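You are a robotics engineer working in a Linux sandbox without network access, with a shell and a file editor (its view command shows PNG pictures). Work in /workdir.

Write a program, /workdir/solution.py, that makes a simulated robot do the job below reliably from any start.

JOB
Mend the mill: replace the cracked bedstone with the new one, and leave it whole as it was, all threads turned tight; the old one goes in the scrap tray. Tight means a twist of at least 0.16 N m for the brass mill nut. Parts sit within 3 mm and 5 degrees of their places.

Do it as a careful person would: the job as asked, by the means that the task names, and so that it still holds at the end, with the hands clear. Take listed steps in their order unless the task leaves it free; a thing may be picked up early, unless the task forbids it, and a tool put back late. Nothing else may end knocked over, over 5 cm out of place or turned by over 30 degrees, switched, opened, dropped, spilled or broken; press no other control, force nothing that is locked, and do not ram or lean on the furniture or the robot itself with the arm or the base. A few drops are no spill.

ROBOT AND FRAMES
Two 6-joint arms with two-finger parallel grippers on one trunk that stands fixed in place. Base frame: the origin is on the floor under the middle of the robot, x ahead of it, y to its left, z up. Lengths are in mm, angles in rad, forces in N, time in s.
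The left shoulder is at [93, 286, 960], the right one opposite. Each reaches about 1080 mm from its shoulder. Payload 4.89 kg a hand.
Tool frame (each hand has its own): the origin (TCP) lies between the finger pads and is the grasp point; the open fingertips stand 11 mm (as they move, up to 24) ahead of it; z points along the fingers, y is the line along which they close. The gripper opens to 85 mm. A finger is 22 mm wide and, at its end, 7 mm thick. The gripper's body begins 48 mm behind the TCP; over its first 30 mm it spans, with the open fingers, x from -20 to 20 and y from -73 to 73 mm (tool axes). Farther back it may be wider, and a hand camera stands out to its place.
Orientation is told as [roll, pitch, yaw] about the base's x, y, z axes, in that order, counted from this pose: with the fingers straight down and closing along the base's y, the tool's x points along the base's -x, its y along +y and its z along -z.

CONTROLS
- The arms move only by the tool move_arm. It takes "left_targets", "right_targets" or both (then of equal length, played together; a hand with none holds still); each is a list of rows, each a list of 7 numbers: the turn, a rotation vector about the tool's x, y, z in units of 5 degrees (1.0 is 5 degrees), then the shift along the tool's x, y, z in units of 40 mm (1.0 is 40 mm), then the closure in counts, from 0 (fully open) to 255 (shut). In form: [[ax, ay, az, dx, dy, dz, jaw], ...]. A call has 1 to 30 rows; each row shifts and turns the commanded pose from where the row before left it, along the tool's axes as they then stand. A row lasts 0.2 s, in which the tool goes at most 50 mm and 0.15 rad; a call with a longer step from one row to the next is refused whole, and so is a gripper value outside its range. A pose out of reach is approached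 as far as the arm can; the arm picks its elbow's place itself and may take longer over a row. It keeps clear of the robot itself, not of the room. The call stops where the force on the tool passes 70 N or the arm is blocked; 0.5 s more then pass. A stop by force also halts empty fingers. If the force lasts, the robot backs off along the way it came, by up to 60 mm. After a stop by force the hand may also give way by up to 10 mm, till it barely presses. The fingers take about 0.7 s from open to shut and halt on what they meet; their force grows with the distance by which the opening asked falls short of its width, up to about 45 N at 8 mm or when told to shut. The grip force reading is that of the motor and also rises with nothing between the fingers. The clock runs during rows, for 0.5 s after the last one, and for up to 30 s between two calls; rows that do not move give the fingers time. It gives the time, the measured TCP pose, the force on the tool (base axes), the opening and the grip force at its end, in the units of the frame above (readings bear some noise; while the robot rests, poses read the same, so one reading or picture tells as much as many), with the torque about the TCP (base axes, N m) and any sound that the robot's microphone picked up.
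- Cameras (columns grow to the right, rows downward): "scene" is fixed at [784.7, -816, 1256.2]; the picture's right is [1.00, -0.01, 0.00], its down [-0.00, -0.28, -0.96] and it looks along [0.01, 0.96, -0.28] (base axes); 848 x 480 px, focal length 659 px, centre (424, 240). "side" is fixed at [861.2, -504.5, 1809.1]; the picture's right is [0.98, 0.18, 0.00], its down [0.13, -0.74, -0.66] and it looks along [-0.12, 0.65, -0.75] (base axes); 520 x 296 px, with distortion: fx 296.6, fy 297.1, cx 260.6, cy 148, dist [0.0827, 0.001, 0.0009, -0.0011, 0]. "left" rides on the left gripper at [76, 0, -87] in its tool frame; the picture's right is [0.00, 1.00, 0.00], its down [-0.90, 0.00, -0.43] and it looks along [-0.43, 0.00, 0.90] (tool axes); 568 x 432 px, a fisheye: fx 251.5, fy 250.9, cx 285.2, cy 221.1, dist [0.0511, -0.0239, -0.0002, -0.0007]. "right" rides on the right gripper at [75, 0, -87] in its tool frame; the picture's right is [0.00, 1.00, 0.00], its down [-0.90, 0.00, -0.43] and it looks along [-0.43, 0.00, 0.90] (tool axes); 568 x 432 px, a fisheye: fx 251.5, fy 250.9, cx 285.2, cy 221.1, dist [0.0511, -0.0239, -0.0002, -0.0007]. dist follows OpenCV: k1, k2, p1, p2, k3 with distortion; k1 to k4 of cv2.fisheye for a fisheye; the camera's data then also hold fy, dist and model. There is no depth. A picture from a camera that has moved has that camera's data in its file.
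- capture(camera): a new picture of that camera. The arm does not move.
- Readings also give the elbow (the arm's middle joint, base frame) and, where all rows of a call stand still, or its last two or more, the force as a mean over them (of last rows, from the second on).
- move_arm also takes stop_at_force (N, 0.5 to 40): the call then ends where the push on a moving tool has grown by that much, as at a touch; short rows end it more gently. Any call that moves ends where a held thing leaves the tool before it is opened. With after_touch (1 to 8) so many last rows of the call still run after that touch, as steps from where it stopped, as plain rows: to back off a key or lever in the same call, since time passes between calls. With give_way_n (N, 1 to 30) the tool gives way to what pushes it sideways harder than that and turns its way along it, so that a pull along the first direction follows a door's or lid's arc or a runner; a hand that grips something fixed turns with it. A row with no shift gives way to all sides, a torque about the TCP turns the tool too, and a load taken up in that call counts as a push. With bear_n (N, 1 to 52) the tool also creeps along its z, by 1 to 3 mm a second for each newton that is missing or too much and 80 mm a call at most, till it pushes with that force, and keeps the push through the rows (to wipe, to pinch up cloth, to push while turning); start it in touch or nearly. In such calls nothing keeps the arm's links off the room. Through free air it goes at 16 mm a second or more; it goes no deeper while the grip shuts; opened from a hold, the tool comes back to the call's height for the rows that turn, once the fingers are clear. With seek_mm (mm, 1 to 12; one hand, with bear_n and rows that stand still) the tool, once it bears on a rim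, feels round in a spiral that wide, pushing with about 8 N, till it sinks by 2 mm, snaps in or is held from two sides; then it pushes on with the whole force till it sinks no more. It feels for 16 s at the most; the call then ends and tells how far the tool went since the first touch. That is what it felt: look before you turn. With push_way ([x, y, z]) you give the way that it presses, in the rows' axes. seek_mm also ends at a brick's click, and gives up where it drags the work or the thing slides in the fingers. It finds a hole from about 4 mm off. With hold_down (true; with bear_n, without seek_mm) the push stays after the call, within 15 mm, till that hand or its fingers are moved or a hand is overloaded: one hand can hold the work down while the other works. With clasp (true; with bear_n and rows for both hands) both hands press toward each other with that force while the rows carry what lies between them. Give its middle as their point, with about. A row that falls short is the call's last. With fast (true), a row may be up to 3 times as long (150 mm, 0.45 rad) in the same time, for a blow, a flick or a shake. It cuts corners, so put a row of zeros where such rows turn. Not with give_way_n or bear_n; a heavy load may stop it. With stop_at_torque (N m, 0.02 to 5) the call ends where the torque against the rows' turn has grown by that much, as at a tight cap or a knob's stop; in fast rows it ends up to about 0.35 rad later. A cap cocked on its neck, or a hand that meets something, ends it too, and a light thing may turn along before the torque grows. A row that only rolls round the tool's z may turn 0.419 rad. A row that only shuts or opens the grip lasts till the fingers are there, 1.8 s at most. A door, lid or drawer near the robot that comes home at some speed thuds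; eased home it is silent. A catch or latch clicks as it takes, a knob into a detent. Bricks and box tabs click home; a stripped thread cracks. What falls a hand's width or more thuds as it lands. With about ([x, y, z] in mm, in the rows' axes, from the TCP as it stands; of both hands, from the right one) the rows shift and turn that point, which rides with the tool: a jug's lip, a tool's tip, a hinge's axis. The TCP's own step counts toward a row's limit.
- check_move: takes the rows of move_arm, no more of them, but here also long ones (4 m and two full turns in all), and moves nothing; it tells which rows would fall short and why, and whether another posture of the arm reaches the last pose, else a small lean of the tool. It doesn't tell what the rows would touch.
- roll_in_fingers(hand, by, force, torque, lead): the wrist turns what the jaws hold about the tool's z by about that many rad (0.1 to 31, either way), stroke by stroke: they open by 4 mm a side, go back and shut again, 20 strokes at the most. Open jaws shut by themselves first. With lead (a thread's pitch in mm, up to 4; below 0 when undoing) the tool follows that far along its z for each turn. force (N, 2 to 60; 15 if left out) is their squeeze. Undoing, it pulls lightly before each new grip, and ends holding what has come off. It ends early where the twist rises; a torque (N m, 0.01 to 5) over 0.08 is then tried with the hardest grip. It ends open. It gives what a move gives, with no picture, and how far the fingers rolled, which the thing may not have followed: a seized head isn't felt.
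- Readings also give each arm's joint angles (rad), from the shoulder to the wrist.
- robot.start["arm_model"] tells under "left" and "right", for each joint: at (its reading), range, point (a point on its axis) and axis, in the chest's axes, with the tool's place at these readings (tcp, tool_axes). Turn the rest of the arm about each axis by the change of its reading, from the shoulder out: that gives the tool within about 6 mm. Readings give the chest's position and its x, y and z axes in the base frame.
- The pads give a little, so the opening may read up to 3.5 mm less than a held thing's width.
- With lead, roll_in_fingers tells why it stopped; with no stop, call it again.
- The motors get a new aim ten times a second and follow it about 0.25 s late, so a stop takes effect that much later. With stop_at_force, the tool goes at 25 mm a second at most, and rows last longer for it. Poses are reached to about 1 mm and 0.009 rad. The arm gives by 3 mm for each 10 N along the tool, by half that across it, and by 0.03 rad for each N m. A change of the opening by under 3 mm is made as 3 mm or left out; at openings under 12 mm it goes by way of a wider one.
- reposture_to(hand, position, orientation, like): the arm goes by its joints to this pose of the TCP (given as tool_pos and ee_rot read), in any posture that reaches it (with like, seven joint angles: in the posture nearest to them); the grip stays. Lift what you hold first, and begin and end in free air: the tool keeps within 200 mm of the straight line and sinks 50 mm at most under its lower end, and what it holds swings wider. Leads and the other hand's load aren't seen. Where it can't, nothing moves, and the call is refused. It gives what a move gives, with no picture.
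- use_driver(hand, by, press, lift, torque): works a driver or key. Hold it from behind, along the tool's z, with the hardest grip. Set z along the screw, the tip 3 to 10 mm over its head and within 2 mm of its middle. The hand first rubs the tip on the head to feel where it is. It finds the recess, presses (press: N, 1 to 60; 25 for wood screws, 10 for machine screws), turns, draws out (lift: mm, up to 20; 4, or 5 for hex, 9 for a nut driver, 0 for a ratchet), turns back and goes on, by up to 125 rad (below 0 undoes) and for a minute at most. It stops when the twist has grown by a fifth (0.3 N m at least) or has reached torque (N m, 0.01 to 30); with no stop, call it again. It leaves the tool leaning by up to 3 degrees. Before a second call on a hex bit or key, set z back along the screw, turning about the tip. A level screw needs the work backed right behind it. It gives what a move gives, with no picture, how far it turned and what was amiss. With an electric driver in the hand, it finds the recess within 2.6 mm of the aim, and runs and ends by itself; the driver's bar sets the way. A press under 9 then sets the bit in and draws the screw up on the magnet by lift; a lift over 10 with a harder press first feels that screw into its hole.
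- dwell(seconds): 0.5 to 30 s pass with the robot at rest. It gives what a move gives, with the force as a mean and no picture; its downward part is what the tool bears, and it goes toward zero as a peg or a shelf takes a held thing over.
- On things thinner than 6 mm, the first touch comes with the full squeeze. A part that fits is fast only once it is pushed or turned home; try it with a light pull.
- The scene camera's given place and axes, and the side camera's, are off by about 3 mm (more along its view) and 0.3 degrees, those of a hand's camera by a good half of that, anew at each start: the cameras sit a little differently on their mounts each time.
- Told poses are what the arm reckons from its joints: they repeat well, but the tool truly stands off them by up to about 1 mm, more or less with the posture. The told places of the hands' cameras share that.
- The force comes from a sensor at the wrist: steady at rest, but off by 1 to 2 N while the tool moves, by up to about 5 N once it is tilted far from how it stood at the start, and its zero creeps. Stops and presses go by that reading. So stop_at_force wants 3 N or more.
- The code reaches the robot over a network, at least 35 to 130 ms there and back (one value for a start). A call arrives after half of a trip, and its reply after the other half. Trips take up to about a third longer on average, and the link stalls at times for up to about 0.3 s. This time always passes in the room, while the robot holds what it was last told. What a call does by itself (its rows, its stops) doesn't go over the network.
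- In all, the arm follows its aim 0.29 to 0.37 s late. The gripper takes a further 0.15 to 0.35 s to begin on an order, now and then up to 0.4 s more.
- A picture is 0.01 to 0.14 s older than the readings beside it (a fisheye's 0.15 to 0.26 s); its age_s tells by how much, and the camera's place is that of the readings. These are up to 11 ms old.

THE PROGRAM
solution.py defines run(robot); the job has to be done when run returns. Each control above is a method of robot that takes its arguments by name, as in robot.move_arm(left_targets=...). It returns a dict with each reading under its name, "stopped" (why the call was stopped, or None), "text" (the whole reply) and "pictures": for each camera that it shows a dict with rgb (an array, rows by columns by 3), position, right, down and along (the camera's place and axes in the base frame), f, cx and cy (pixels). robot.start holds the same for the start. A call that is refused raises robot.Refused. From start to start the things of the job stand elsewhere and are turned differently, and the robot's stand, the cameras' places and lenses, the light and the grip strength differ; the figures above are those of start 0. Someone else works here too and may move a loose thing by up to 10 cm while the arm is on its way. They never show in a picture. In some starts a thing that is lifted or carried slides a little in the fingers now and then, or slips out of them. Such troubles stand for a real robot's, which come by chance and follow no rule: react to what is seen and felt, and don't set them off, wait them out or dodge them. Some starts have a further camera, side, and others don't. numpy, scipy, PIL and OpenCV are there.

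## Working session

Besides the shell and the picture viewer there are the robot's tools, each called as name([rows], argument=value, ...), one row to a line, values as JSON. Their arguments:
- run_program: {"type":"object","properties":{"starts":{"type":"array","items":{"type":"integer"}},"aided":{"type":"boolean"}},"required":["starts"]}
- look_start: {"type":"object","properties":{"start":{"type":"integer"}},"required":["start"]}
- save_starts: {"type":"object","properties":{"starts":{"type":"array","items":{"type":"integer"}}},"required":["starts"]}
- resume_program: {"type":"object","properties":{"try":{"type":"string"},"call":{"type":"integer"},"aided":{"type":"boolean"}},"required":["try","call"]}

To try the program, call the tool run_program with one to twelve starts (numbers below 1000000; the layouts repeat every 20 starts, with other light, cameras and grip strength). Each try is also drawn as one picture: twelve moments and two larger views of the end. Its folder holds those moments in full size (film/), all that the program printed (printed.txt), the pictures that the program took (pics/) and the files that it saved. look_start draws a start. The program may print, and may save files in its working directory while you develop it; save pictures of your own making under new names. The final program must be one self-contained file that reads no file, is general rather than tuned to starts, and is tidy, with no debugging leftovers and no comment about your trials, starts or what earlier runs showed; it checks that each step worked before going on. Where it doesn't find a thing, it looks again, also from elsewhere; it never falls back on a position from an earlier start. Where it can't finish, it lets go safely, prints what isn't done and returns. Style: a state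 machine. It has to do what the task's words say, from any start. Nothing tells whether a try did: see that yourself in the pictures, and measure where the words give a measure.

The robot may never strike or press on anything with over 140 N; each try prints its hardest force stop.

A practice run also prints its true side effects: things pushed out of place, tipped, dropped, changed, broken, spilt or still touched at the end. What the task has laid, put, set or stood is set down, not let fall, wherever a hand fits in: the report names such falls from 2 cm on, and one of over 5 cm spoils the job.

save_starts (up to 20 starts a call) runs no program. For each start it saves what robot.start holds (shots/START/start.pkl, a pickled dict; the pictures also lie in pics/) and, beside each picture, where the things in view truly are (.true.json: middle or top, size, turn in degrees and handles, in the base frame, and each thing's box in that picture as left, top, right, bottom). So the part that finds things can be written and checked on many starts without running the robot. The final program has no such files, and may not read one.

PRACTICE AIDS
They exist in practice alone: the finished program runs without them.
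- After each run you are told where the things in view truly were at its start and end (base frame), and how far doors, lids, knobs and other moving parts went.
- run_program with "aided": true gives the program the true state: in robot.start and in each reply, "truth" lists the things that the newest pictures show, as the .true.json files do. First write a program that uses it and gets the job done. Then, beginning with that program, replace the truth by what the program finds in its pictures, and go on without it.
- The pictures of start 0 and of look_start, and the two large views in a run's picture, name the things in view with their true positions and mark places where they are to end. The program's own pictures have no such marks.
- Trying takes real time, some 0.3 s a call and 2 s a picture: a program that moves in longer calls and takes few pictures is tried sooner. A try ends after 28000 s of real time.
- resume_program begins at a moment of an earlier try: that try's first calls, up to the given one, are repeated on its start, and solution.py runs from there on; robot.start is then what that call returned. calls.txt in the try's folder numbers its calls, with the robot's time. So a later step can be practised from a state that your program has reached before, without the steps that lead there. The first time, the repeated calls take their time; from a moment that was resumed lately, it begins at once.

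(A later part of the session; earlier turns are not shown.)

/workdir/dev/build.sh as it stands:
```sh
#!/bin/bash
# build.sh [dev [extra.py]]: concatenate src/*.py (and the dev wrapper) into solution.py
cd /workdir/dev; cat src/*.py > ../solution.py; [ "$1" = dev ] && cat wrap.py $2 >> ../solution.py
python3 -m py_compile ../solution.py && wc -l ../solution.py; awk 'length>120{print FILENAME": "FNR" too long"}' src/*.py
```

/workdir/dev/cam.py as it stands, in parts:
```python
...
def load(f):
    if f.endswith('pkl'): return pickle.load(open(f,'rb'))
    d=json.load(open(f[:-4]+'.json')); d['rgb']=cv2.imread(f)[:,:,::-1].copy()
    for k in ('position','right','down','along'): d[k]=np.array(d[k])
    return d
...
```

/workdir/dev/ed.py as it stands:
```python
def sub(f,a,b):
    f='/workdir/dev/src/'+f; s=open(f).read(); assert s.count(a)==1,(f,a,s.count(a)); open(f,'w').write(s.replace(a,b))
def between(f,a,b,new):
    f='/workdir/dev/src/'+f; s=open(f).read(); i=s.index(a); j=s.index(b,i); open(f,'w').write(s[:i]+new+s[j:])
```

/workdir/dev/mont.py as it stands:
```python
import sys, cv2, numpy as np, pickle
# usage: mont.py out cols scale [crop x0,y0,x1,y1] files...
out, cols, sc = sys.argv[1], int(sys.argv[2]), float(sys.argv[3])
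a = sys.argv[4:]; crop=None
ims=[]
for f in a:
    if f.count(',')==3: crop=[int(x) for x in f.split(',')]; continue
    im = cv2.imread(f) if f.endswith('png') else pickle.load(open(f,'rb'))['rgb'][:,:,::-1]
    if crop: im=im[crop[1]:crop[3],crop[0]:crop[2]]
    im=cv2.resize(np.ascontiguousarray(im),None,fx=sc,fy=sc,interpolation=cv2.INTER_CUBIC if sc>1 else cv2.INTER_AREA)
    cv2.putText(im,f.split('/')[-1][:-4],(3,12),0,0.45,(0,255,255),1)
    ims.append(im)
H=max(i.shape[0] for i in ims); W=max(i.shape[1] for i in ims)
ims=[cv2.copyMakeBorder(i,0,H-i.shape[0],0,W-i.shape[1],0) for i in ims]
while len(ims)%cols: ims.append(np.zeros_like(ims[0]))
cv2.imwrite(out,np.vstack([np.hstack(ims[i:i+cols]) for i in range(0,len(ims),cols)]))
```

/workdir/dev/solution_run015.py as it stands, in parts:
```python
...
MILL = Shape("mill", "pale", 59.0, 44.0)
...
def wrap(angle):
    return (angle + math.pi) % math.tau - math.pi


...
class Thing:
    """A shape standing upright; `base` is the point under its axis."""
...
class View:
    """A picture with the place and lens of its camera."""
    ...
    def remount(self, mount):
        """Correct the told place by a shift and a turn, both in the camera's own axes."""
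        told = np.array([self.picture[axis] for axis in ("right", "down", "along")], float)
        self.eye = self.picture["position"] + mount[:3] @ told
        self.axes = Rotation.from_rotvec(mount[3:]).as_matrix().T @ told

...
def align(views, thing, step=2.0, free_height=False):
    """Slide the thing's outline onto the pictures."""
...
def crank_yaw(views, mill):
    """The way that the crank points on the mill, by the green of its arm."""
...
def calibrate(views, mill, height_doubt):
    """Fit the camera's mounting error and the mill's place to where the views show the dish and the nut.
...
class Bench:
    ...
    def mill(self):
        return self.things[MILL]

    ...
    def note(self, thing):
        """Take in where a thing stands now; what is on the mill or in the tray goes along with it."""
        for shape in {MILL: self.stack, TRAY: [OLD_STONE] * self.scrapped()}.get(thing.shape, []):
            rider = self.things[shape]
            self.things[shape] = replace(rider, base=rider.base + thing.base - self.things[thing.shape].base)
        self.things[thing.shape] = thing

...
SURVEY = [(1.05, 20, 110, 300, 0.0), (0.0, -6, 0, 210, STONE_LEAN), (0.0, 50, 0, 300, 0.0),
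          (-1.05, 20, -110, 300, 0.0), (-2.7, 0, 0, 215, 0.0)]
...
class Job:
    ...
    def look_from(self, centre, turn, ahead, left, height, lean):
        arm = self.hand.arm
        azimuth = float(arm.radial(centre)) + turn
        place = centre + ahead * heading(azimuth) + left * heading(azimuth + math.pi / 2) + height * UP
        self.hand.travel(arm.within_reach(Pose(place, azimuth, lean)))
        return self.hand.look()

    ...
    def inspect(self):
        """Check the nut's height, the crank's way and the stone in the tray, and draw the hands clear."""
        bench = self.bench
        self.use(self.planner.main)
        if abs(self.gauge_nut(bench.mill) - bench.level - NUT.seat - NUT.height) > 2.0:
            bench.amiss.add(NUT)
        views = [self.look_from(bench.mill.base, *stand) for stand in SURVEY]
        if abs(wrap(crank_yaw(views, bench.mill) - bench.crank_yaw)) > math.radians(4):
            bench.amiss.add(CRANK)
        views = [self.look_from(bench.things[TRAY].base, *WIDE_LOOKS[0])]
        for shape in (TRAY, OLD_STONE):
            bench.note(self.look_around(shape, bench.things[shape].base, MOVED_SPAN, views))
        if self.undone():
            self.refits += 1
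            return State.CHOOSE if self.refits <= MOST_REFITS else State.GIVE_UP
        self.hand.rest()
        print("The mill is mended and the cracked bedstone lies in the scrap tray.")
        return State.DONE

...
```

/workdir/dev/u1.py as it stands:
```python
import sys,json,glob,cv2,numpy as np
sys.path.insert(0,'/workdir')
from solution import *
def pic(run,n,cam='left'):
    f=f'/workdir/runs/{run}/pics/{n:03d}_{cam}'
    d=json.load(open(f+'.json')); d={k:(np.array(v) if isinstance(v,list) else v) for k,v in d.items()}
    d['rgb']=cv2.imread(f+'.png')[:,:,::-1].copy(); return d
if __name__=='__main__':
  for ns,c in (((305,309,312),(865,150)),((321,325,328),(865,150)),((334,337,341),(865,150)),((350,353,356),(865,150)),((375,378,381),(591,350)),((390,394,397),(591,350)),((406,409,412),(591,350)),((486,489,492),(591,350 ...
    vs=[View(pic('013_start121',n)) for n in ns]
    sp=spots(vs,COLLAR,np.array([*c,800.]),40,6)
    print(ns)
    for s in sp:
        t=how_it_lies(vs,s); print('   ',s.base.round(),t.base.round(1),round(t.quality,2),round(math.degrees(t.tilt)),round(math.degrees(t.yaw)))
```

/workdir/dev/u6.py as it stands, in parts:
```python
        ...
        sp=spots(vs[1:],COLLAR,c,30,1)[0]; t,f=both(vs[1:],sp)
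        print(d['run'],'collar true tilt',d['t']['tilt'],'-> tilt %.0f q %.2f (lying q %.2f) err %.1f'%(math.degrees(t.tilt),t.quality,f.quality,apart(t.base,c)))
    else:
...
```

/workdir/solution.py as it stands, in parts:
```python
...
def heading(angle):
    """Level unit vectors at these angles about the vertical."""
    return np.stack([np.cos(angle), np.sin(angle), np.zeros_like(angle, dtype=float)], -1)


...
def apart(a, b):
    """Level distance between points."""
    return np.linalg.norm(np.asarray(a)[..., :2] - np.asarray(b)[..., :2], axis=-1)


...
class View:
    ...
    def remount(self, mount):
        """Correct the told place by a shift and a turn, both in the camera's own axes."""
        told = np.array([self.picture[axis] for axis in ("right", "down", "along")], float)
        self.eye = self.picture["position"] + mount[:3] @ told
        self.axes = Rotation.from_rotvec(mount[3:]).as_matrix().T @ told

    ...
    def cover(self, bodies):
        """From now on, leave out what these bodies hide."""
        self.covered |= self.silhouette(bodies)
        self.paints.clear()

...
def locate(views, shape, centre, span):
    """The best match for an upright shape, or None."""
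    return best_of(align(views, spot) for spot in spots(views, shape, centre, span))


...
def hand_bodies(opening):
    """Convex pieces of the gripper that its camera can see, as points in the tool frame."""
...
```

View /workdir/runs/015_start151/film.png

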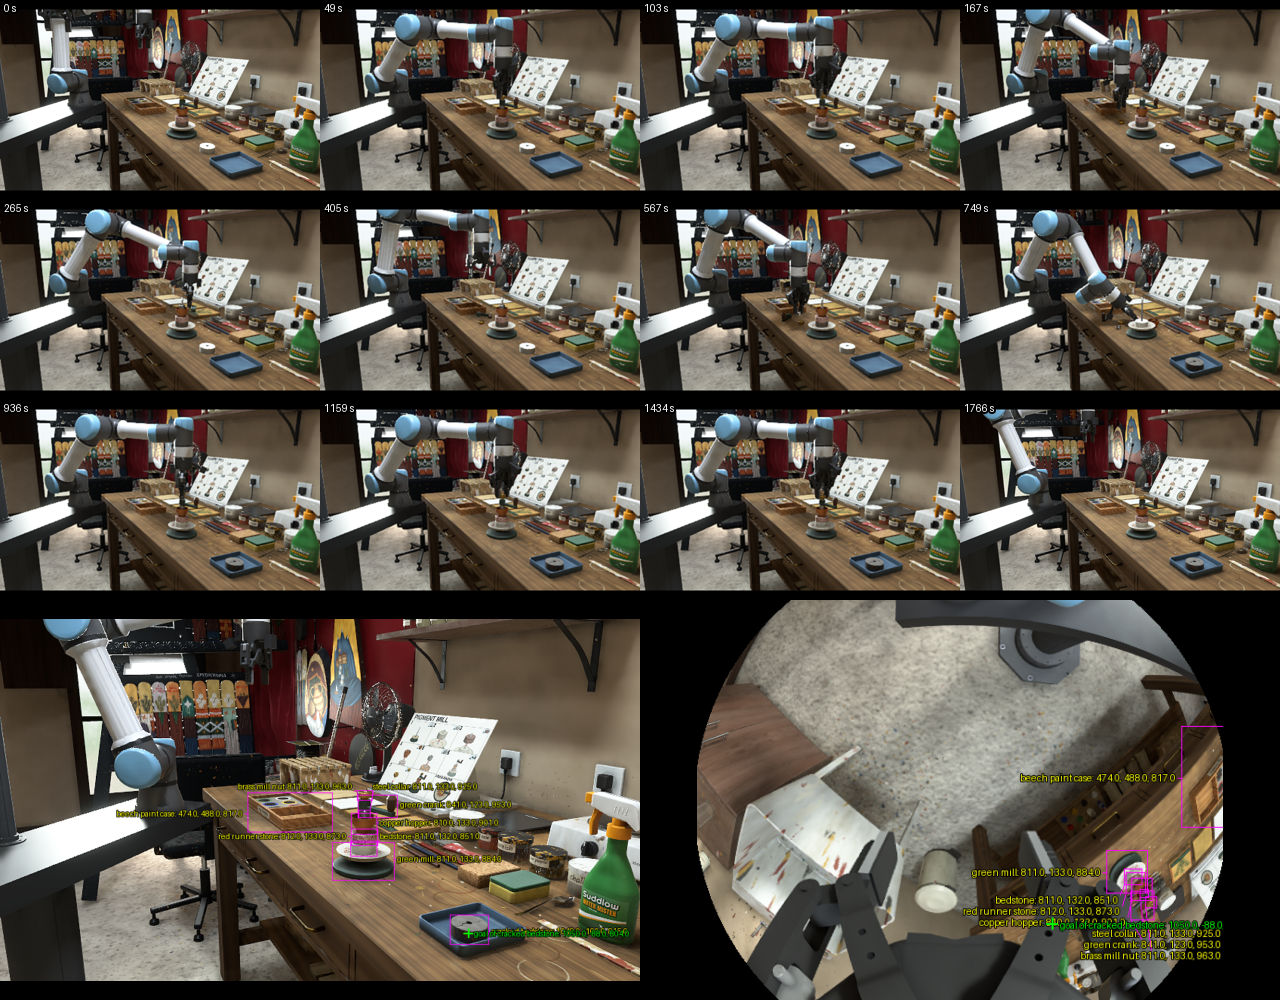

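```bash
cd /workdir/dev; python3 - <<'E' 2>&1 | cut -c1-220
from u1 import *
for run,m,groups in (('015_start154',(767,259),([355,358,361,365,368],[511,515,518,521,524])),('015_start151',(811,133),([508,511,514,517,520],[662,665,668,671,674])),('013_start126',(779,186),([426,429,433,436,439],[590,593,596,599,602]))):
    vs=[View(pic(run,n)) for n in (6,10,13,17,21)]; mount,mill=calibrate(vs,Thing(MILL,np.array([*m,800.])),0.3); y0=crank_yaw(vs,mill)
    for g in groups:
        vs=[View(pic(run,n)) for n in g]
        for v in vs: v.remount(mount)
        a=crank_yaw(vs,mill); now=align(vs,mill); b=crank_yaw(vs,now)
        print(run,'as noted %+.0f'%math.degrees(a-y0),'re-located %+.0f'%math.degrees(b-y0),'mill shift',(now.base-mill.base).round(1),'q %.2f'%now.quality)
import pickle,glob
w=lambda a:int((a+180)%360-180)
for r in sorted(glob.glob('/workdir/runs/012*'))[:12]:
    L=pickle.load(open(r+'/log.pkl','rb')); y=None; ev={}
    for e in L:
        if e['kind']=='call':
            t={t['name']:t for t in e['reply'].get('truth') or []}.get('brass mill nut'); y=t['yaw'] if t else y
            if t and 'start' not in ev: ev['start']=y
        elif e.get('errand') and e['errand'][1]=='nut' and e['name'] in('lift','thread_on'): ev.setdefault(e['name'],y)
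    print(r[-3:],'off-start',w(ev['lift']-ev['start']),'end-start',w(y-ev['start']),end=' | ')
E
```

```text
015_start154 as noted -7 re-located -2 mill shift [-3.5 -1.5  0. ] q 0.59
015_start154 as noted +1 re-located +2 mill shift [-0.2 -1.   0. ] q 0.60
015_start151 as noted -5 re-located -4 mill shift [-0.2 -0.2  0. ] q 0.58
015_start151 as noted -5 re-located -4 mill shift [-0.3 -0.5  0. ] q 0.58
013_start126 as noted -6 re-located -6 mill shift [-0.3  0.2  0. ] q 0.60
013_start126 as noted -3 re-located -3 mill shift [-0.5  0.2  0. ] q 0.60
101 off-start 45 end-start -50 | 102 off-start 45 end-start -46 | 103 off-start 40 end-start -53 | 104 off-start 47 end-start -15 | 105 off-start 46 end-start -63 | 106 off-start 45 end-start -50 | 107 off-start 44 end-s
```

```bash
cd /workdir/dev; cp -r src src_old5; python3 - <<'E'
from ed import sub
sub('60_job.py','''        views = [self.look_from(bench.mill.base, *stand) for stand in SURVEY]
        if abs(wrap(''','''        views = [self.look_from(bench.mill.base, *stand) for stand in SURVEY]
        bench.note(align(views, bench.mill))
        if abs(wrap(''')
E
./build.sh; diff solution_run015.py ../solution.py; grep -c "_LOG\|pickle\|truth\|throwaway" ../solution.py; md5sum ../solution.py
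```

```text
1598 ../solution.py
1543a1544
>         bench.note(align(views, bench.mill))
0
569da6998d2018e34c77bf97d9dfc50e  ../solution.py
```

run_program(starts=[155,156,157,158,159,160,161,162,163,164,165,166], aided=false)

```text
start 155: the program ran to its end; ended at 712 s after 332 calls; force stops 0; side effects: none; picture: runs/016_start155/film.png
truly, at the start (base frame, mm): green mill middle [717.0, 268.0, 884.0], turned -23.0 degrees; bedstone middle [764.0, 48.0, 811.0], turned -143.0 degrees; red runner stone middle [717.0, 268.0, 873.0], turned -23.0 degrees; copper hopper middle [717.0, 268.0, 901.0], turned -23.0 degrees; steel collar middle [717.0, 268.0, 925.0], turned -23.0 degrees; green crank middle [746.0, 256.0, 953.0], turned -23.0 degrees; brass mill nut middle [717.0, 268.0, 963.0], turned -23.0 degrees; cracked bedstone middle [717.0, 268.0, 851.0], turned -23.0 degrees; scrap top [911.0, 43.0, 804.0], turned -137.0 degrees
truly, at the end (base frame, mm): green mill middle [717.0, 268.0, 884.0], turned -23.0 degrees; bedstone middle [716.0, 268.0, 851.0], turned -128.0 degrees; red runner stone middle [717.0, 267.0, 873.0], turned -18.0 degrees; copper hopper middle [717.0, 268.0, 901.0], turned -21.0 degrees; steel collar middle [717.0, 269.0, 925.0], turned -24.0 degrees; green crank middle [746.0, 255.0, 953.0], turned -24.0 degrees; brass mill nut middle [717.0, 268.0, 963.0], turned -75.0 degrees; cracked bedstone middle [915.0, 41.0, 815.0], turned -1.0 degrees; scrap top [911.0, 43.0, 804.0], turned -137.0 degrees; beech paint case middle [368.0, 594.0, 817.0], turned -45.0 degrees
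truly, parts that move: card drawer slides from 0 (shut) to 340 (open) mm: 0 at the start, 0 to 0 on the way, 0 at the end; gilding drawer slides from 0 (shut) to 340 (open) mm: 0 at the start, 0 to 0 on the way, 0 at the end; water mister trigger turns from 0 (shut) to 20 (open) degrees: -0 at the start, -0 to -0 on the way, -0 at the end; cloth drawer slides from 0 (shut) to 340 (open) mm: 0 at the start, 0 to 0 on the way, 0 at the end
lay_down: the left hand was stopped: stopped in row 10 (left hand): the held thing left the tool; the commanded pose is now the measured one
lift: the runner stone slipped from the fingers
The mill is mended and the cracked bedstone lies in the scrap tray.

start 156: the program ran to its end; ended at 845 s after 393 calls; force stops 0; side effects: none; picture: runs/016_start156/film.png
truly, at the start (base frame, mm): green mill middle [761.0, 208.0, 884.0], turned -68.0 degrees; bedstone middle [866.0, 21.0, 811.0], turned -161.0 degrees; red runner stone middle [761.0, 208.0, 873.0], turned -68.0 degrees; copper hopper middle [761.0, 208.0, 901.0], turned -68.0 degrees; steel collar middle [761.0, 208.0, 925.0], turned -68.0 degrees; green crank middle [772.0, 179.0, 953.0], turned -68.0 degrees; brass mill nut middle [761.0, 208.0, 963.0], turned -68.0 degrees; cracked bedstone middle [761.0, 208.0, 851.0], turned -68.0 degrees; scrap top [1015.0, -53.0, 804.0], turned 45.0 degrees; beech paint case middle [438.0, 523.0, 817.0], turned -45.0 degrees; gilded panel middle [700.0, 594.0, 809.0], turned -44.0 degrees; finished olive panel middle [799.0, 495.0, 809.0], turned -47.0 degrees; gessoed panel middle [601.0, 693.0, 809.0], turned -46.0 degrees
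truly, at the end (base frame, mm): green mill middle [761.0, 208.0, 884.0], turned -68.0 degrees; bedstone middle [761.0, 208.0, 851.0], turned -167.0 degrees; red runner stone middle [761.0, 208.0, 873.0], turned -70.0 degrees; copper hopper middle [760.0, 208.0, 901.0], turned -82.0 degrees; steel collar middle [761.0, 209.0, 925.0], turned -81.0 degrees; green crank middle [772.0, 179.0, 953.0], turned -69.0 degrees; brass mill nut middle [761.0, 208.0, 963.0], turned -116.0 degrees; cracked bedstone middle [1016.0, -59.0, 815.0], turned -100.0 degrees; scrap top [1015.0, -53.0, 804.0], turned 45.0 degrees; beech paint case middle [438.0, 523.0, 817.0], turned -45.0 degrees
truly, parts that move: card drawer slides from 0 (shut) to 340 (open) mm: 0 at the start, 0 to 0 on the way, 0 at the end; gilding drawer slides from 0 (shut) to 340 (open) mm: 0 at the start, 0 to 0 on the way, 0 at the end; water mister trigger turns from 0 (shut) to 20 (open) degrees: -0 at the start, -0 to -0 on the way, -0 at the end; cloth drawer slides from 0 (shut) to 340 (open) mm: 0 at the start, 0 to 0 on the way, 0 at the end; light box power button slides from 0 (shut) to 2 (open) mm: -0 at the start, -0 to -0 on the way, -0 at the end
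lift: the crank slipped from the fingers
lift: the crank slipped from the fingers
The mill is mended and the cracked bedstone lies in the scrap tray.

start 157: the program ran to its end; ended at 734 s after 345 calls; force stops 0; side effects: none; picture: runs/016_start157/film.png
truly, at the start (base frame, mm): green mill middle [626.0, -305.0, 884.0], turned -104.0 degrees; bedstone middle [695.0, -487.0, 811.0], turned 155.0 degrees; red runner stone middle [626.0, -305.0, 873.0], turned -104.0 degrees; copper hopper middle [626.0, -305.0, 901.0], turned -104.0 degrees; steel collar middle [626.0, -305.0, 925.0], turned -104.0 degrees; green crank middle [618.0, -335.0, 953.0], turned -104.0 degrees; brass mill nut middle [626.0, -305.0, 963.0], turned -104.0 degrees; cracked bedstone middle [626.0, -305.0, 851.0], turned -104.0 degrees; scrap top [630.0, -605.0, 804.0], turned 0.0 degrees; scrap tray middle [630.0, -605.0, 811.0], turned 0.0 degrees; water mister trigger middle [825.0, -655.0, 980.0], turned to -0.0 degrees (shut 0.0, open 20.0); water mister middle [825.0, -685.0, 912.0], turned -90.0 degrees
truly, at the end (base frame, mm): green mill middle [626.0, -305.0, 884.0], turned -104.0 degrees; bedstone middle [626.0, -304.0, 851.0], turned -177.0 degrees; red runner stone middle [626.0, -305.0, 873.0], turned -105.0 degrees; copper hopper middle [626.0, -305.0, 901.0], turned -105.0 degrees; steel collar middle [626.0, -305.0, 925.0], turned -108.0 degrees; green crank middle [618.0, -335.0, 953.0], turned -105.0 degrees; brass mill nut middle [626.0, -305.0, 963.0], turned -74.0 degrees; cracked bedstone middle [630.0, -611.0, 815.0], turned -152.0 degrees; scrap top [630.0, -605.0, 804.0], turned 0.0 degrees
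truly, parts that move: water mister trigger turns from 0 (shut) to 20 (open) degrees: -0 at the start, -0 to -0 on the way, -0 at the end; card drawer slides from 0 (shut) to 340 (open) mm: 0 at the start, 0 to 0 on the way, 0 at the end; cloth drawer slides from 0 (shut) to 340 (open) mm: 0 at the start, 0 to 0 on the way, 0 at the end; gilding drawer slides from 0 (shut) to 340 (open) mm: 0 at the start, 0 to 0 on the way, 0 at the end
grip: the nut isn't between the fingers
The mill is mended and the cracked bedstone lies in the scrap tray.

start 158: the program ran to its end; ended at 759 s after 350 calls; force stops 0; side effects: none; picture: runs/016_start158/film.png
truly, at the start (base frame, mm): green mill middle [556.0, -206.0, 884.0], turned -128.0 degrees; bedstone middle [536.0, -423.0, 811.0], turned -30.0 degrees; red runner stone middle [556.0, -206.0, 873.0], turned -128.0 degrees; copper hopper middle [556.0, -206.0, 901.0], turned -128.0 degrees; steel collar middle [556.0, -206.0, 925.0], turned -128.0 degrees; green crank middle [537.0, -231.0, 953.0], turned -128.0 degrees; brass mill nut middle [556.0, -206.0, 963.0], turned -128.0 degrees; cracked bedstone middle [556.0, -206.0, 851.0], turned -128.0 degrees; scrap top [580.0, -655.0, 804.0], turned 0.0 degrees; scrap tray middle [580.0, -655.0, 811.0], turned 0.0 degrees
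truly, at the end (base frame, mm): green mill middle [557.0, -206.0, 884.0], turned -128.0 degrees; bedstone middle [557.0, -206.0, 851.0], turned -4.0 degrees; red runner stone middle [556.0, -206.0, 873.0], turned -127.0 degrees; copper hopper middle [556.0, -207.0, 901.0], turned -37.0 degrees; steel collar middle [557.0, -206.0, 925.0], turned -128.0 degrees; green crank middle [537.0, -231.0, 953.0], turned -129.0 degrees; brass mill nut middle [557.0, -206.0, 963.0], turned 177.0 degrees; cracked bedstone middle [581.0, -659.0, 815.0], turned 174.0 degrees; scrap top [580.0, -655.0, 804.0], turned 0.0 degrees
truly, parts that move: card drawer slides from 0 (shut) to 340 (open) mm: 0 at the start, 0 to 0 on the way, 0 at the end; gilding drawer slides from 0 (shut) to 340 (open) mm: 0 at the start, 0 to 0 on the way, 0 at the end; water mister trigger turns from 0 (shut) to 20 (open) degrees: -0 at the start, -0 to -0 on the way, -0 at the end; cloth drawer slides from 0 (shut) to 340 (open) mm: 0 at the start, 0 to 0 on the way, 0 at the end
approach: the fingers met something on their way to the hopper
lift: the hopper slipped from the fingers
The mill is mended and the cracked bedstone lies in the scrap tray.

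start 159: the program ran to its end; ended at 663 s after 315 calls; force stops 0; side effects: none; picture: runs/016_start159/film.png
truly, at the start (base frame, mm): green mill middle [675.0, 314.0, 884.0], turned -83.0 degrees; bedstone middle [728.0, 156.0, 811.0], turned -99.0 degrees; red runner stone middle [675.0, 314.0, 873.0], turned -83.0 degrees; copper hopper middle [675.0, 314.0, 901.0], turned -83.0 degrees; steel collar middle [675.0, 314.0, 925.0], turned -83.0 degrees; green crank middle [679.0, 282.0, 953.0], turned -83.0 degrees; brass mill nut middle [675.0, 314.0, 963.0], turned -83.0 degrees; cracked bedstone middle [675.0, 314.0, 851.0], turned -83.0 degrees; scrap top [857.0, 72.0, 804.0], turned 2.0 degrees; finished olive panel middle [693.0, 601.0, 809.0], turned -47.0 degrees; gilded panel middle [594.0, 700.0, 809.0], turned -44.0 degrees; beech paint case middle [332.0, 629.0, 817.0], turned -45.0 degrees
truly, at the end (base frame, mm): green mill middle [675.0, 314.0, 884.0], turned -83.0 degrees; bedstone middle [675.0, 314.0, 851.0], turned -92.0 degrees; red runner stone middle [675.0, 315.0, 873.0], turned -83.0 degrees; copper hopper middle [676.0, 314.0, 901.0], turned -76.0 degrees; steel collar middle [675.0, 314.0, 925.0], turned -84.0 degrees; green crank middle [679.0, 283.0, 953.0], turned -84.0 degrees; brass mill nut middle [675.0, 314.0, 963.0], turned -125.0 degrees; cracked bedstone middle [861.0, 72.0, 815.0], turned -82.0 degrees; scrap top [857.0, 72.0, 804.0], turned 2.0 degrees
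truly, parts that move: card drawer slides from 0 (shut) to 340 (open) mm: 0 at the start, 0 to 0 on the way, 0 at the end; gilding drawer slides from 0 (shut) to 340 (open) mm: 0 at the start, 0 to 0 on the way, 0 at the end; water mister trigger turns from 0 (shut) to 20 (open) degrees: -0 at the start, -0 to -0 on the way, -0 at the end; cloth drawer slides from 0 (shut) to 340 (open) mm: 0 at the start, 0 to 0 on the way, 0 at the end
The mill is mended and the cracked bedstone lies in the scrap tray.

start 160: the program ran to its end; ended at 726 s after 341 calls; force stops 0; side effects: none; picture: runs/016_start160/film.png
truly, at the start (base frame, mm): green mill middle [750.0, 206.0, 884.0], turned -8.0 degrees; bedstone middle [881.0, 14.0, 811.0], turned -64.0 degrees; red runner stone middle [750.0, 206.0, 873.0], turned -8.0 degrees; copper hopper middle [750.0, 206.0, 901.0], turned -8.0 degrees; steel collar middle [750.0, 206.0, 925.0], turned -8.0 degrees; green crank middle [781.0, 202.0, 953.0], turned -8.0 degrees; brass mill nut middle [750.0, 206.0, 963.0], turned -8.0 degrees; cracked bedstone middle [750.0, 206.0, 851.0], turned -8.0 degrees; scrap top [1015.0, -53.0, 804.0], turned 45.0 degrees
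truly, at the end (base frame, mm): green mill middle [750.0, 206.0, 884.0], turned -8.0 degrees; bedstone middle [750.0, 206.0, 851.0], turned -85.0 degrees; red runner stone middle [751.0, 206.0, 873.0], turned -9.0 degrees; copper hopper middle [751.0, 206.0, 901.0], turned -14.0 degrees; steel collar middle [751.0, 206.0, 925.0], turned -16.0 degrees; green crank middle [781.0, 202.0, 953.0], turned -8.0 degrees; brass mill nut middle [750.0, 206.0, 963.0], turned -61.0 degrees; cracked bedstone middle [1021.0, -63.0, 815.0], turned -40.0 degrees; scrap top [1015.0, -53.0, 804.0], turned 45.0 degrees; beech paint case middle [438.0, 523.0, 817.0], turned -45.0 degrees
truly, parts that move: card drawer slides from 0 (shut) to 340 (open) mm: 0 at the start, 0 to 0 on the way, 0 at the end; gilding drawer slides from 0 (shut) to 340 (open) mm: 0 at the start, 0 to 0 on the way, 0 at the end; water mister trigger turns from 0 (shut) to 20 (open) degrees: -0 at the start, -0 to -0 on the way, -0 at the end; cloth drawer slides from 0 (shut) to 340 (open) mm: 0 at the start, 0 to 0 on the way, 0 at the end
lift: the collar slipped from the fingers
The mill is mended and the cracked bedstone lies in the scrap tray.

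start 161: the program ran to its end; ended at 823 s after 390 calls; force stops 0; side effects: none; picture: runs/016_start161/film.png
truly, at the start (base frame, mm): green mill middle [744.0, 233.0, 884.0], turned -25.0 degrees; bedstone middle [873.0, 173.0, 811.0], turned 57.0 degrees; red runner stone middle [744.0, 233.0, 873.0], turned -25.0 degrees; copper hopper middle [744.0, 233.0, 901.0], turned -25.0 degrees; steel collar middle [744.0, 233.0, 925.0], turned -25.0 degrees; green crank middle [773.0, 220.0, 953.0], turned -25.0 degrees; brass mill nut middle [744.0, 233.0, 963.0], turned -25.0 degrees; cracked bedstone middle [744.0, 233.0, 851.0], turned -25.0 degrees; scrap top [909.0, 53.0, 804.0], turned 45.0 degrees
truly, at the end (base frame, mm): green mill middle [745.0, 233.0, 884.0], turned -25.0 degrees; bedstone middle [745.0, 233.0, 851.0], turned 163.0 degrees; red runner stone middle [746.0, 233.0, 873.0], turned -23.0 degrees; copper hopper middle [745.0, 232.0, 901.0], turned -20.0 degrees; steel collar middle [745.0, 232.0, 925.0], turned 7.0 degrees; green crank middle [773.0, 220.0, 953.0], turned -25.0 degrees; brass mill nut middle [745.0, 233.0, 963.0], turned -78.0 degrees; cracked bedstone middle [903.0, 44.0, 815.0], turned -2.0 degrees; scrap top [909.0, 53.0, 804.0], turned 45.0 degrees
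truly, parts that move: water mister trigger turns from 0 (shut) to 20 (open) degrees: -0 at the start, -0 to -0 on the way, -0 at the end; cloth drawer slides from 0 (shut) to 340 (open) mm: 0 at the start, 0 to 0 on the way, 0 at the end; card drawer slides from 0 (shut) to 340 (open) mm: 0 at the start, 0 to 0 on the way, 0 at the end; gilding drawer slides from 0 (shut) to 340 (open) mm: 0 at the start, 0 to 0 on the way, 0 at the end
survey: the mill isn't where it was first seen
survey: the mill isn't where it was first seen
survey: the mill isn't where it was first seen
lay_down: the left hand was stopped: stopped in row 6 (left hand): the held thing left the tool; the commanded pose is now the measured one
The mill is mended and the cracked bedstone lies in the scrap tray.

start 162: the program ran to its end; ended at 678 s after 314 calls; force stops 0; side effects: none; picture: runs/016_start162/film.png
truly, at the start (base frame, mm): green mill middle [687.0, 221.0, 884.0], turned -42.0 degrees; bedstone middle [773.0, 107.0, 811.0], turned -10.0 degrees; red runner stone middle [687.0, 221.0, 873.0], turned -42.0 degrees; copper hopper middle [687.0, 221.0, 901.0], turned -42.0 degrees; steel collar middle [687.0, 221.0, 925.0], turned -42.0 degrees; green crank middle [710.0, 200.0, 953.0], turned -42.0 degrees; brass mill nut middle [687.0, 221.0, 963.0], turned -42.0 degrees; cracked bedstone middle [687.0, 221.0, 851.0], turned -42.0 degrees; scrap top [944.0, 18.0, 804.0], turned 45.0 degrees; agate burnisher middle [798.0, 359.0, 806.0], turned 135.0 degrees; finished olive panel middle [728.0, 566.0, 809.0], turned -47.0 degrees; varnish brush middle [827.0, 371.0, 806.0], turned 135.0 degrees; bole brush middle [845.0, 392.0, 805.0], turned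 135.0 degrees; beech paint case middle [368.0, 594.0, 817.0], turned -45.0 degrees; gilded panel middle [629.0, 665.0, 809.0], turned -44.0 degrees
truly, at the end (base frame, mm): green mill middle [687.0, 221.0, 884.0], turned -42.0 degrees; bedstone middle [687.0, 222.0, 851.0], turned -64.0 degrees; red runner stone middle [688.0, 222.0, 873.0], turned -41.0 degrees; copper hopper middle [688.0, 222.0, 901.0], turned -49.0 degrees; steel collar middle [688.0, 222.0, 925.0], turned 21.0 degrees; green crank middle [709.0, 199.0, 953.0], turned -46.0 degrees; brass mill nut middle [687.0, 221.0, 963.0], turned -106.0 degrees; cracked bedstone middle [941.0, 23.0, 815.0], turned -81.0 degrees; scrap top [944.0, 18.0, 804.0], turned 45.0 degrees; beech paint case middle [368.0, 594.0, 817.0], turned -45.0 degrees
truly, parts that move: card drawer slides from 0 (shut) to 340 (open) mm: 0 at the start, 0 to 0 on the way, 0 at the end; water mister trigger turns from 0 (shut) to 20 (open) degrees: -0 at the start, -0 to -0 on the way, -0 at the end; gilding drawer slides from 0 (shut) to 340 (open) mm: 0 at the start, 0 to 0 on the way, 0 at the end; cloth drawer slides from 0 (shut) to 340 (open) mm: 0 at the start, 0 to 0 on the way, 0 at the end
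The mill is mended and the cracked bedstone lies in the scrap tray.

start 163: the program ran to its end; ended at 702 s after 322 calls; force stops 0; side effects: none; picture: runs/016_start163/film.png
truly, at the start (base frame, mm): green mill middle [559.0, -308.0, 884.0], turned -79.0 degrees; bedstone middle [558.0, -518.0, 811.0], turned 60.0 degrees; red runner stone middle [559.0, -308.0, 873.0], turned -79.0 degrees; copper hopper middle [559.0, -308.0, 901.0], turned -79.0 degrees; steel collar middle [559.0, -308.0, 925.0], turned -79.0 degrees; green crank middle [564.0, -339.0, 953.0], turned -79.0 degrees; brass mill nut middle [559.0, -308.0, 963.0], turned -79.0 degrees; cracked bedstone middle [559.0, -308.0, 851.0], turned -79.0 degrees; scrap top [580.0, -655.0, 804.0], turned 0.0 degrees; beech paint case middle [580.0, 160.0, 817.0], turned -90.0 degrees
truly, at the end (base frame, mm): green mill middle [558.0, -307.0, 884.0], turned -80.0 degrees; bedstone middle [558.0, -308.0, 851.0], turned 84.0 degrees; red runner stone middle [558.0, -307.0, 873.0], turned -80.0 degrees; copper hopper middle [559.0, -307.0, 901.0], turned -78.0 degrees; steel collar middle [559.0, -307.0, 925.0], turned -79.0 degrees; green crank middle [563.0, -338.0, 953.0], turned -81.0 degrees; brass mill nut middle [558.0, -307.0, 963.0], turned -132.0 degrees; cracked bedstone middle [581.0, -660.0, 815.0], turned -126.0 degrees; scrap top [580.0, -655.0, 804.0], turned 0.0 degrees
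truly, parts that move: card drawer slides from 0 (shut) to 340 (open) mm: 0 at the start, 0 to 0 on the way, 0 at the end; gilding drawer slides from 0 (shut) to 340 (open) mm: 0 at the start, 0 to 0 on the way, 0 at the end; water mister trigger turns from 0 (shut) to 20 (open) degrees: -0 at the start, -0 to -0 on the way, -0 at the end; cloth drawer slides from 0 (shut) to 340 (open) mm: 0 at the start, 0 to 0 on the way, 0 at the end
The mill is mended and the cracked bedstone lies in the scrap tray.

start 164: the program ran to its end; ended at 701 s after 338 calls; force stops 0; side effects: none; picture: runs/016_start164/film.png
truly, at the start (base frame, mm): green mill middle [732.0, 234.0, 884.0], turned -120.0 degrees; bedstone middle [927.0, 211.0, 811.0], turned 15.0 degrees; red runner stone middle [732.0, 234.0, 873.0], turned -120.0 degrees; copper hopper middle [732.0, 234.0, 901.0], turned -120.0 degrees; steel collar middle [732.0, 234.0, 925.0], turned -120.0 degrees; green crank middle [716.0, 207.0, 953.0], turned -120.0 degrees; brass mill nut middle [732.0, 234.0, 963.0], turned -120.0 degrees; cracked bedstone middle [732.0, 234.0, 851.0], turned -120.0 degrees; scrap top [952.0, 24.0, 804.0], turned 139.0 degrees
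truly, at the end (base frame, mm): green mill middle [732.0, 234.0, 884.0], turned -120.0 degrees; bedstone middle [733.0, 234.0, 851.0], turned 61.0 degrees; red runner stone middle [731.0, 234.0, 873.0], turned -119.0 degrees; copper hopper middle [732.0, 234.0, 901.0], turned -116.0 degrees; steel collar middle [733.0, 234.0, 925.0], turned -122.0 degrees; green crank middle [716.0, 208.0, 953.0], turned -123.0 degrees; brass mill nut middle [732.0, 234.0, 963.0], turned -165.0 degrees; cracked bedstone middle [961.0, 26.0, 815.0], turned -96.0 degrees; scrap top [952.0, 24.0, 804.0], turned 139.0 degrees; beech paint case middle [438.0, 594.0, 817.0], turned -45.0 degrees
truly, parts that move: card drawer slides from 0 (shut) to 340 (open) mm: 0 at the start, 0 to 0 on the way, 0 at the end; gilding drawer slides from 0 (shut) to 340 (open) mm: 0 at the start, 0 to 0 on the way, 0 at the end; water mister trigger turns from 0 (shut) to 20 (open) degrees: -0 at the start, -0 to -0 on the way, -0 at the end; cloth drawer slides from 0 (shut) to 340 (open) mm: 0 at the start, 0 to 0 on the way, 0 at the end
The mill is mended and the cracked bedstone lies in the scrap tray.

start 165: the program ran to its end; ended at 778 s after 350 calls; force stops 0; side effects: none; picture: runs/016_start165/film.png
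truly, at the start (base frame, mm): green mill middle [745.0, 305.0, 884.0], turned -23.0 degrees; bedstone middle [858.0, 180.0, 811.0], turned -47.0 degrees; red runner stone middle [745.0, 305.0, 873.0], turned -23.0 degrees; copper hopper middle [745.0, 305.0, 901.0], turned -23.0 degrees; steel collar middle [745.0, 304.0, 925.0], turned -23.0 degrees; green crank middle [774.0, 292.0, 953.0], turned -23.0 degrees; brass mill nut middle [745.0, 305.0, 963.0], turned -23.0 degrees; cracked bedstone middle [745.0, 305.0, 851.0], turned -23.0 degrees; scrap top [950.0, 62.0, 804.0], turned -5.0 degrees; beech paint case middle [403.0, 629.0, 817.0], turned -45.0 degrees; gilded panel middle [665.0, 700.0, 809.0], turned -44.0 degrees
truly, at the end (base frame, mm): green mill middle [745.0, 305.0, 884.0], turned -23.0 degrees; bedstone middle [746.0, 305.0, 851.0], turned -55.0 degrees; red runner stone middle [745.0, 305.0, 873.0], turned -22.0 degrees; copper hopper middle [745.0, 305.0, 901.0], turned -12.0 degrees; steel collar middle [745.0, 305.0, 925.0], turned -36.0 degrees; green crank middle [774.0, 292.0, 953.0], turned -24.0 degrees; brass mill nut middle [745.0, 305.0, 963.0], turned -85.0 degrees; cracked bedstone middle [957.0, 61.0, 815.0], turned -27.0 degrees; scrap top [950.0, 62.0, 804.0], turned -5.0 degrees; beech paint case middle [403.0, 629.0, 817.0], turned -45.0 degrees
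truly, parts that move: card drawer slides from 0 (shut) to 340 (open) mm: 0 at the start, 0 to 0 on the way, 0 at the end; gilding drawer slides from 0 (shut) to 340 (open) mm: 0 at the start, 0 to 0 on the way, 0 at the end; water mister trigger turns from 0 (shut) to 20 (open) degrees: -0 at the start, -0 to -0 on the way, -0 at the end; cloth drawer slides from 0 (shut) to 340 (open) mm: 0 at the start, 0 to 0 on the way, 0 at the end; light box power button slides from 0 (shut) to 2 (open) mm: -0 at the start, -0 to -0 on the way, -0 at the end
grip: the nut isn't between the fingers
The mill is mended and the cracked bedstone lies in the scrap tray.

start 166: the program ran to its end; ended at 728 s after 340 calls; force stops 0; side effects: none; picture: runs/016_start166/film.png
truly, at the start (base frame, mm): green mill middle [779.0, 186.0, 884.0], turned -75.0 degrees; bedstone middle [908.0, 36.0, 811.0], turned 109.0 degrees; red runner stone middle [779.0, 186.0, 873.0], turned -75.0 degrees; copper hopper middle [779.0, 186.0, 901.0], turned -75.0 degrees; steel collar middle [779.0, 186.0, 925.0], turned -75.0 degrees; green crank middle [787.0, 156.0, 953.0], turned -75.0 degrees; brass mill nut middle [779.0, 186.0, 963.0], turned -75.0 degrees; cracked bedstone middle [779.0, 186.0, 851.0], turned -75.0 degrees; scrap top [1015.0, -53.0, 804.0], turned 45.0 degrees; beech paint case middle [438.0, 523.0, 817.0], turned -45.0 degrees; gilded panel middle [700.0, 594.0, 809.0], turned -44.0 degrees; finished olive panel middle [799.0, 495.0, 809.0], turned -47.0 degrees; gessoed panel middle [601.0, 693.0, 809.0], turned -46.0 degrees
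truly, at the end (base frame, mm): green mill middle [779.0, 186.0, 884.0], turned -76.0 degrees; bedstone middle [780.0, 186.0, 851.0], turned 123.0 degrees; red runner stone middle [780.0, 186.0, 873.0], turned -77.0 degrees; copper hopper middle [779.0, 186.0, 901.0], turned -69.0 degrees; steel collar middle [779.0, 185.0, 925.0], turned -77.0 degrees; green crank middle [785.0, 155.0, 953.0], turned -80.0 degrees; brass mill nut middle [779.0, 186.0, 963.0], turned -140.0 degrees; cracked bedstone middle [1018.0, -56.0, 815.0], turned -105.0 degrees; scrap top [1015.0, -53.0, 804.0], turned 45.0 degrees; beech paint case middle [438.0, 523.0, 817.0], turned -45.0 degrees
truly, parts that move: card drawer slides from 0 (shut) to 340 (open) mm: 0 at the start, 0 to 0 on the way, 0 at the end; cloth drawer slides from 0 (shut) to 340 (open) mm: 0 at the start, 0 to 0 on the way, 0 at the end; gilding drawer slides from 0 (shut) to 340 (open) mm: 0 at the start, 0 to 0 on the way, 0 at the end; water mister trigger turns from 0 (shut) to 20 (open) degrees: -0 at the start, -0 to -0 on the way, -0 at the end
The mill is mended and the cracked bedstone lies in the scrap tray.
```

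```bash
cd /workdir/dev; cp ../solution.py solution_run016.py; cp -r src src_old6; cat > u16.py <<'E'
from u1 import *
import os,re
def fingers(v,p):
    r,d,a=(np.array(p[k]) for k in('right','down','along')); x=-0.90*d-0.43*a; z=-0.43*d+0.90*a; R=np.array([x,r,z]).T
    v.cover([p['position']-R@[76,0,-87]+b@R.T for b in hand_bodies(85.)]); return v
M={0:(750,206),1:(744,233),2:(687,221),3:(559,-308),4:(732,234),5:(745,305),6:(779,186),7:(752,278),8:(739,193),9:(777,333),10:(735,363),11:(811,133),12:(622,-259),13:(687,401),14:(767,259),15:(717,268),16:(761,208),17:(626,-305),18:(556,-206),19:(675,314)}
def survey_views(run,k=0):
    fs=[f for f in sorted(glob.glob(f'/workdir/runs/{run}/pics/*.json')) if '/000_' not in f][5*k:5*k+5]
    ps=[pic(run,int(os.path.basename(f)[:3]),os.path.basename(f)[4:-5]) for f in fs]
    return [fingers(View(p),p) for p in ps]
if __name__=='__main__':
  for r in sorted(glob.glob('/workdir/runs/01[356]*')):
    run=os.path.basename(r); m=np.array([*M[int(run[-3:])%20],800.]); vs=survey_views(run)
    mill=locate(vs[:1],MILL,m,30); q=[align([v],mill,step=3.0).quality for v in vs]
    if min(q)<0.47: print(run[-3:],'err %.1f'%apart(mill.base,m),np.round(q,2),'all %.2f'%align(vs,mill,step=3.0).quality,'shifted 25: %.2f'%max(align(vs[-1:],replace(mill,base=mill.base+25*heading(a)),step=3.0).quality for a in (0.,1.5,3.,4.5)))
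E
timeout 560 python3 u16.py 2>&1 | cut -c1-120 | head -30; cd ../runs/016_start161/pics; python3 /workdir/dev/mont.py /tmp/m1.png 2 0.8 006_left.png 021_left.png
```

```text
121 err 2.5 [0.67 0.47 0.54 0.69 0.44] all 0.48 shifted 25: 0.11
122 err 2.1 [0.67 0.38 0.67 0.7  0.45] all 0.51 shifted 25: 0.14
125 err 3.1 [0.53 0.61 0.38 0.58 0.46] all 0.43 shifted 25: 0.15
129 err 1.6 [0.6  0.43 0.72 0.6  0.62] all 0.53 shifted 25: 0.13
131 err 0.7 [0.6  0.33 0.64 0.61 0.58] all 0.44 shifted 25: 0.14
121 err 2.5 [0.67 0.49 0.54 0.69 0.44] all 0.48 shifted 25: 0.10
144 err 1.7 [0.61 0.22 0.74 0.63 0.6 ] all 0.46 shifted 25: 0.12
145 err 3.0 [0.65 0.23 0.67 0.68 0.51] all 0.50 shifted 25: 0.13
150 err 2.2 [0.65 0.24 0.71 0.66 0.55] all 0.44 shifted 25: 0.14
154 err 2.4 [0.65 0.43 0.63 0.67 0.53] all 0.53 shifted 25: 0.14
159 err 1.1 [0.64 0.45 0.72 0.65 0.58] all 0.56 shifted 25: 0.13
161 err 3.6 [0.54 0.59 0.41 0.58 0.37] all 0.43 shifted 25: 0.13
164 err 1.1 [0.6  0.3  0.67 0.61 0.45] all 0.45 shifted 25: 0.11
165 err 1.7 [0.71 0.45 0.65 0.71 0.49] all 0.55 shifted 25: 0.11
```

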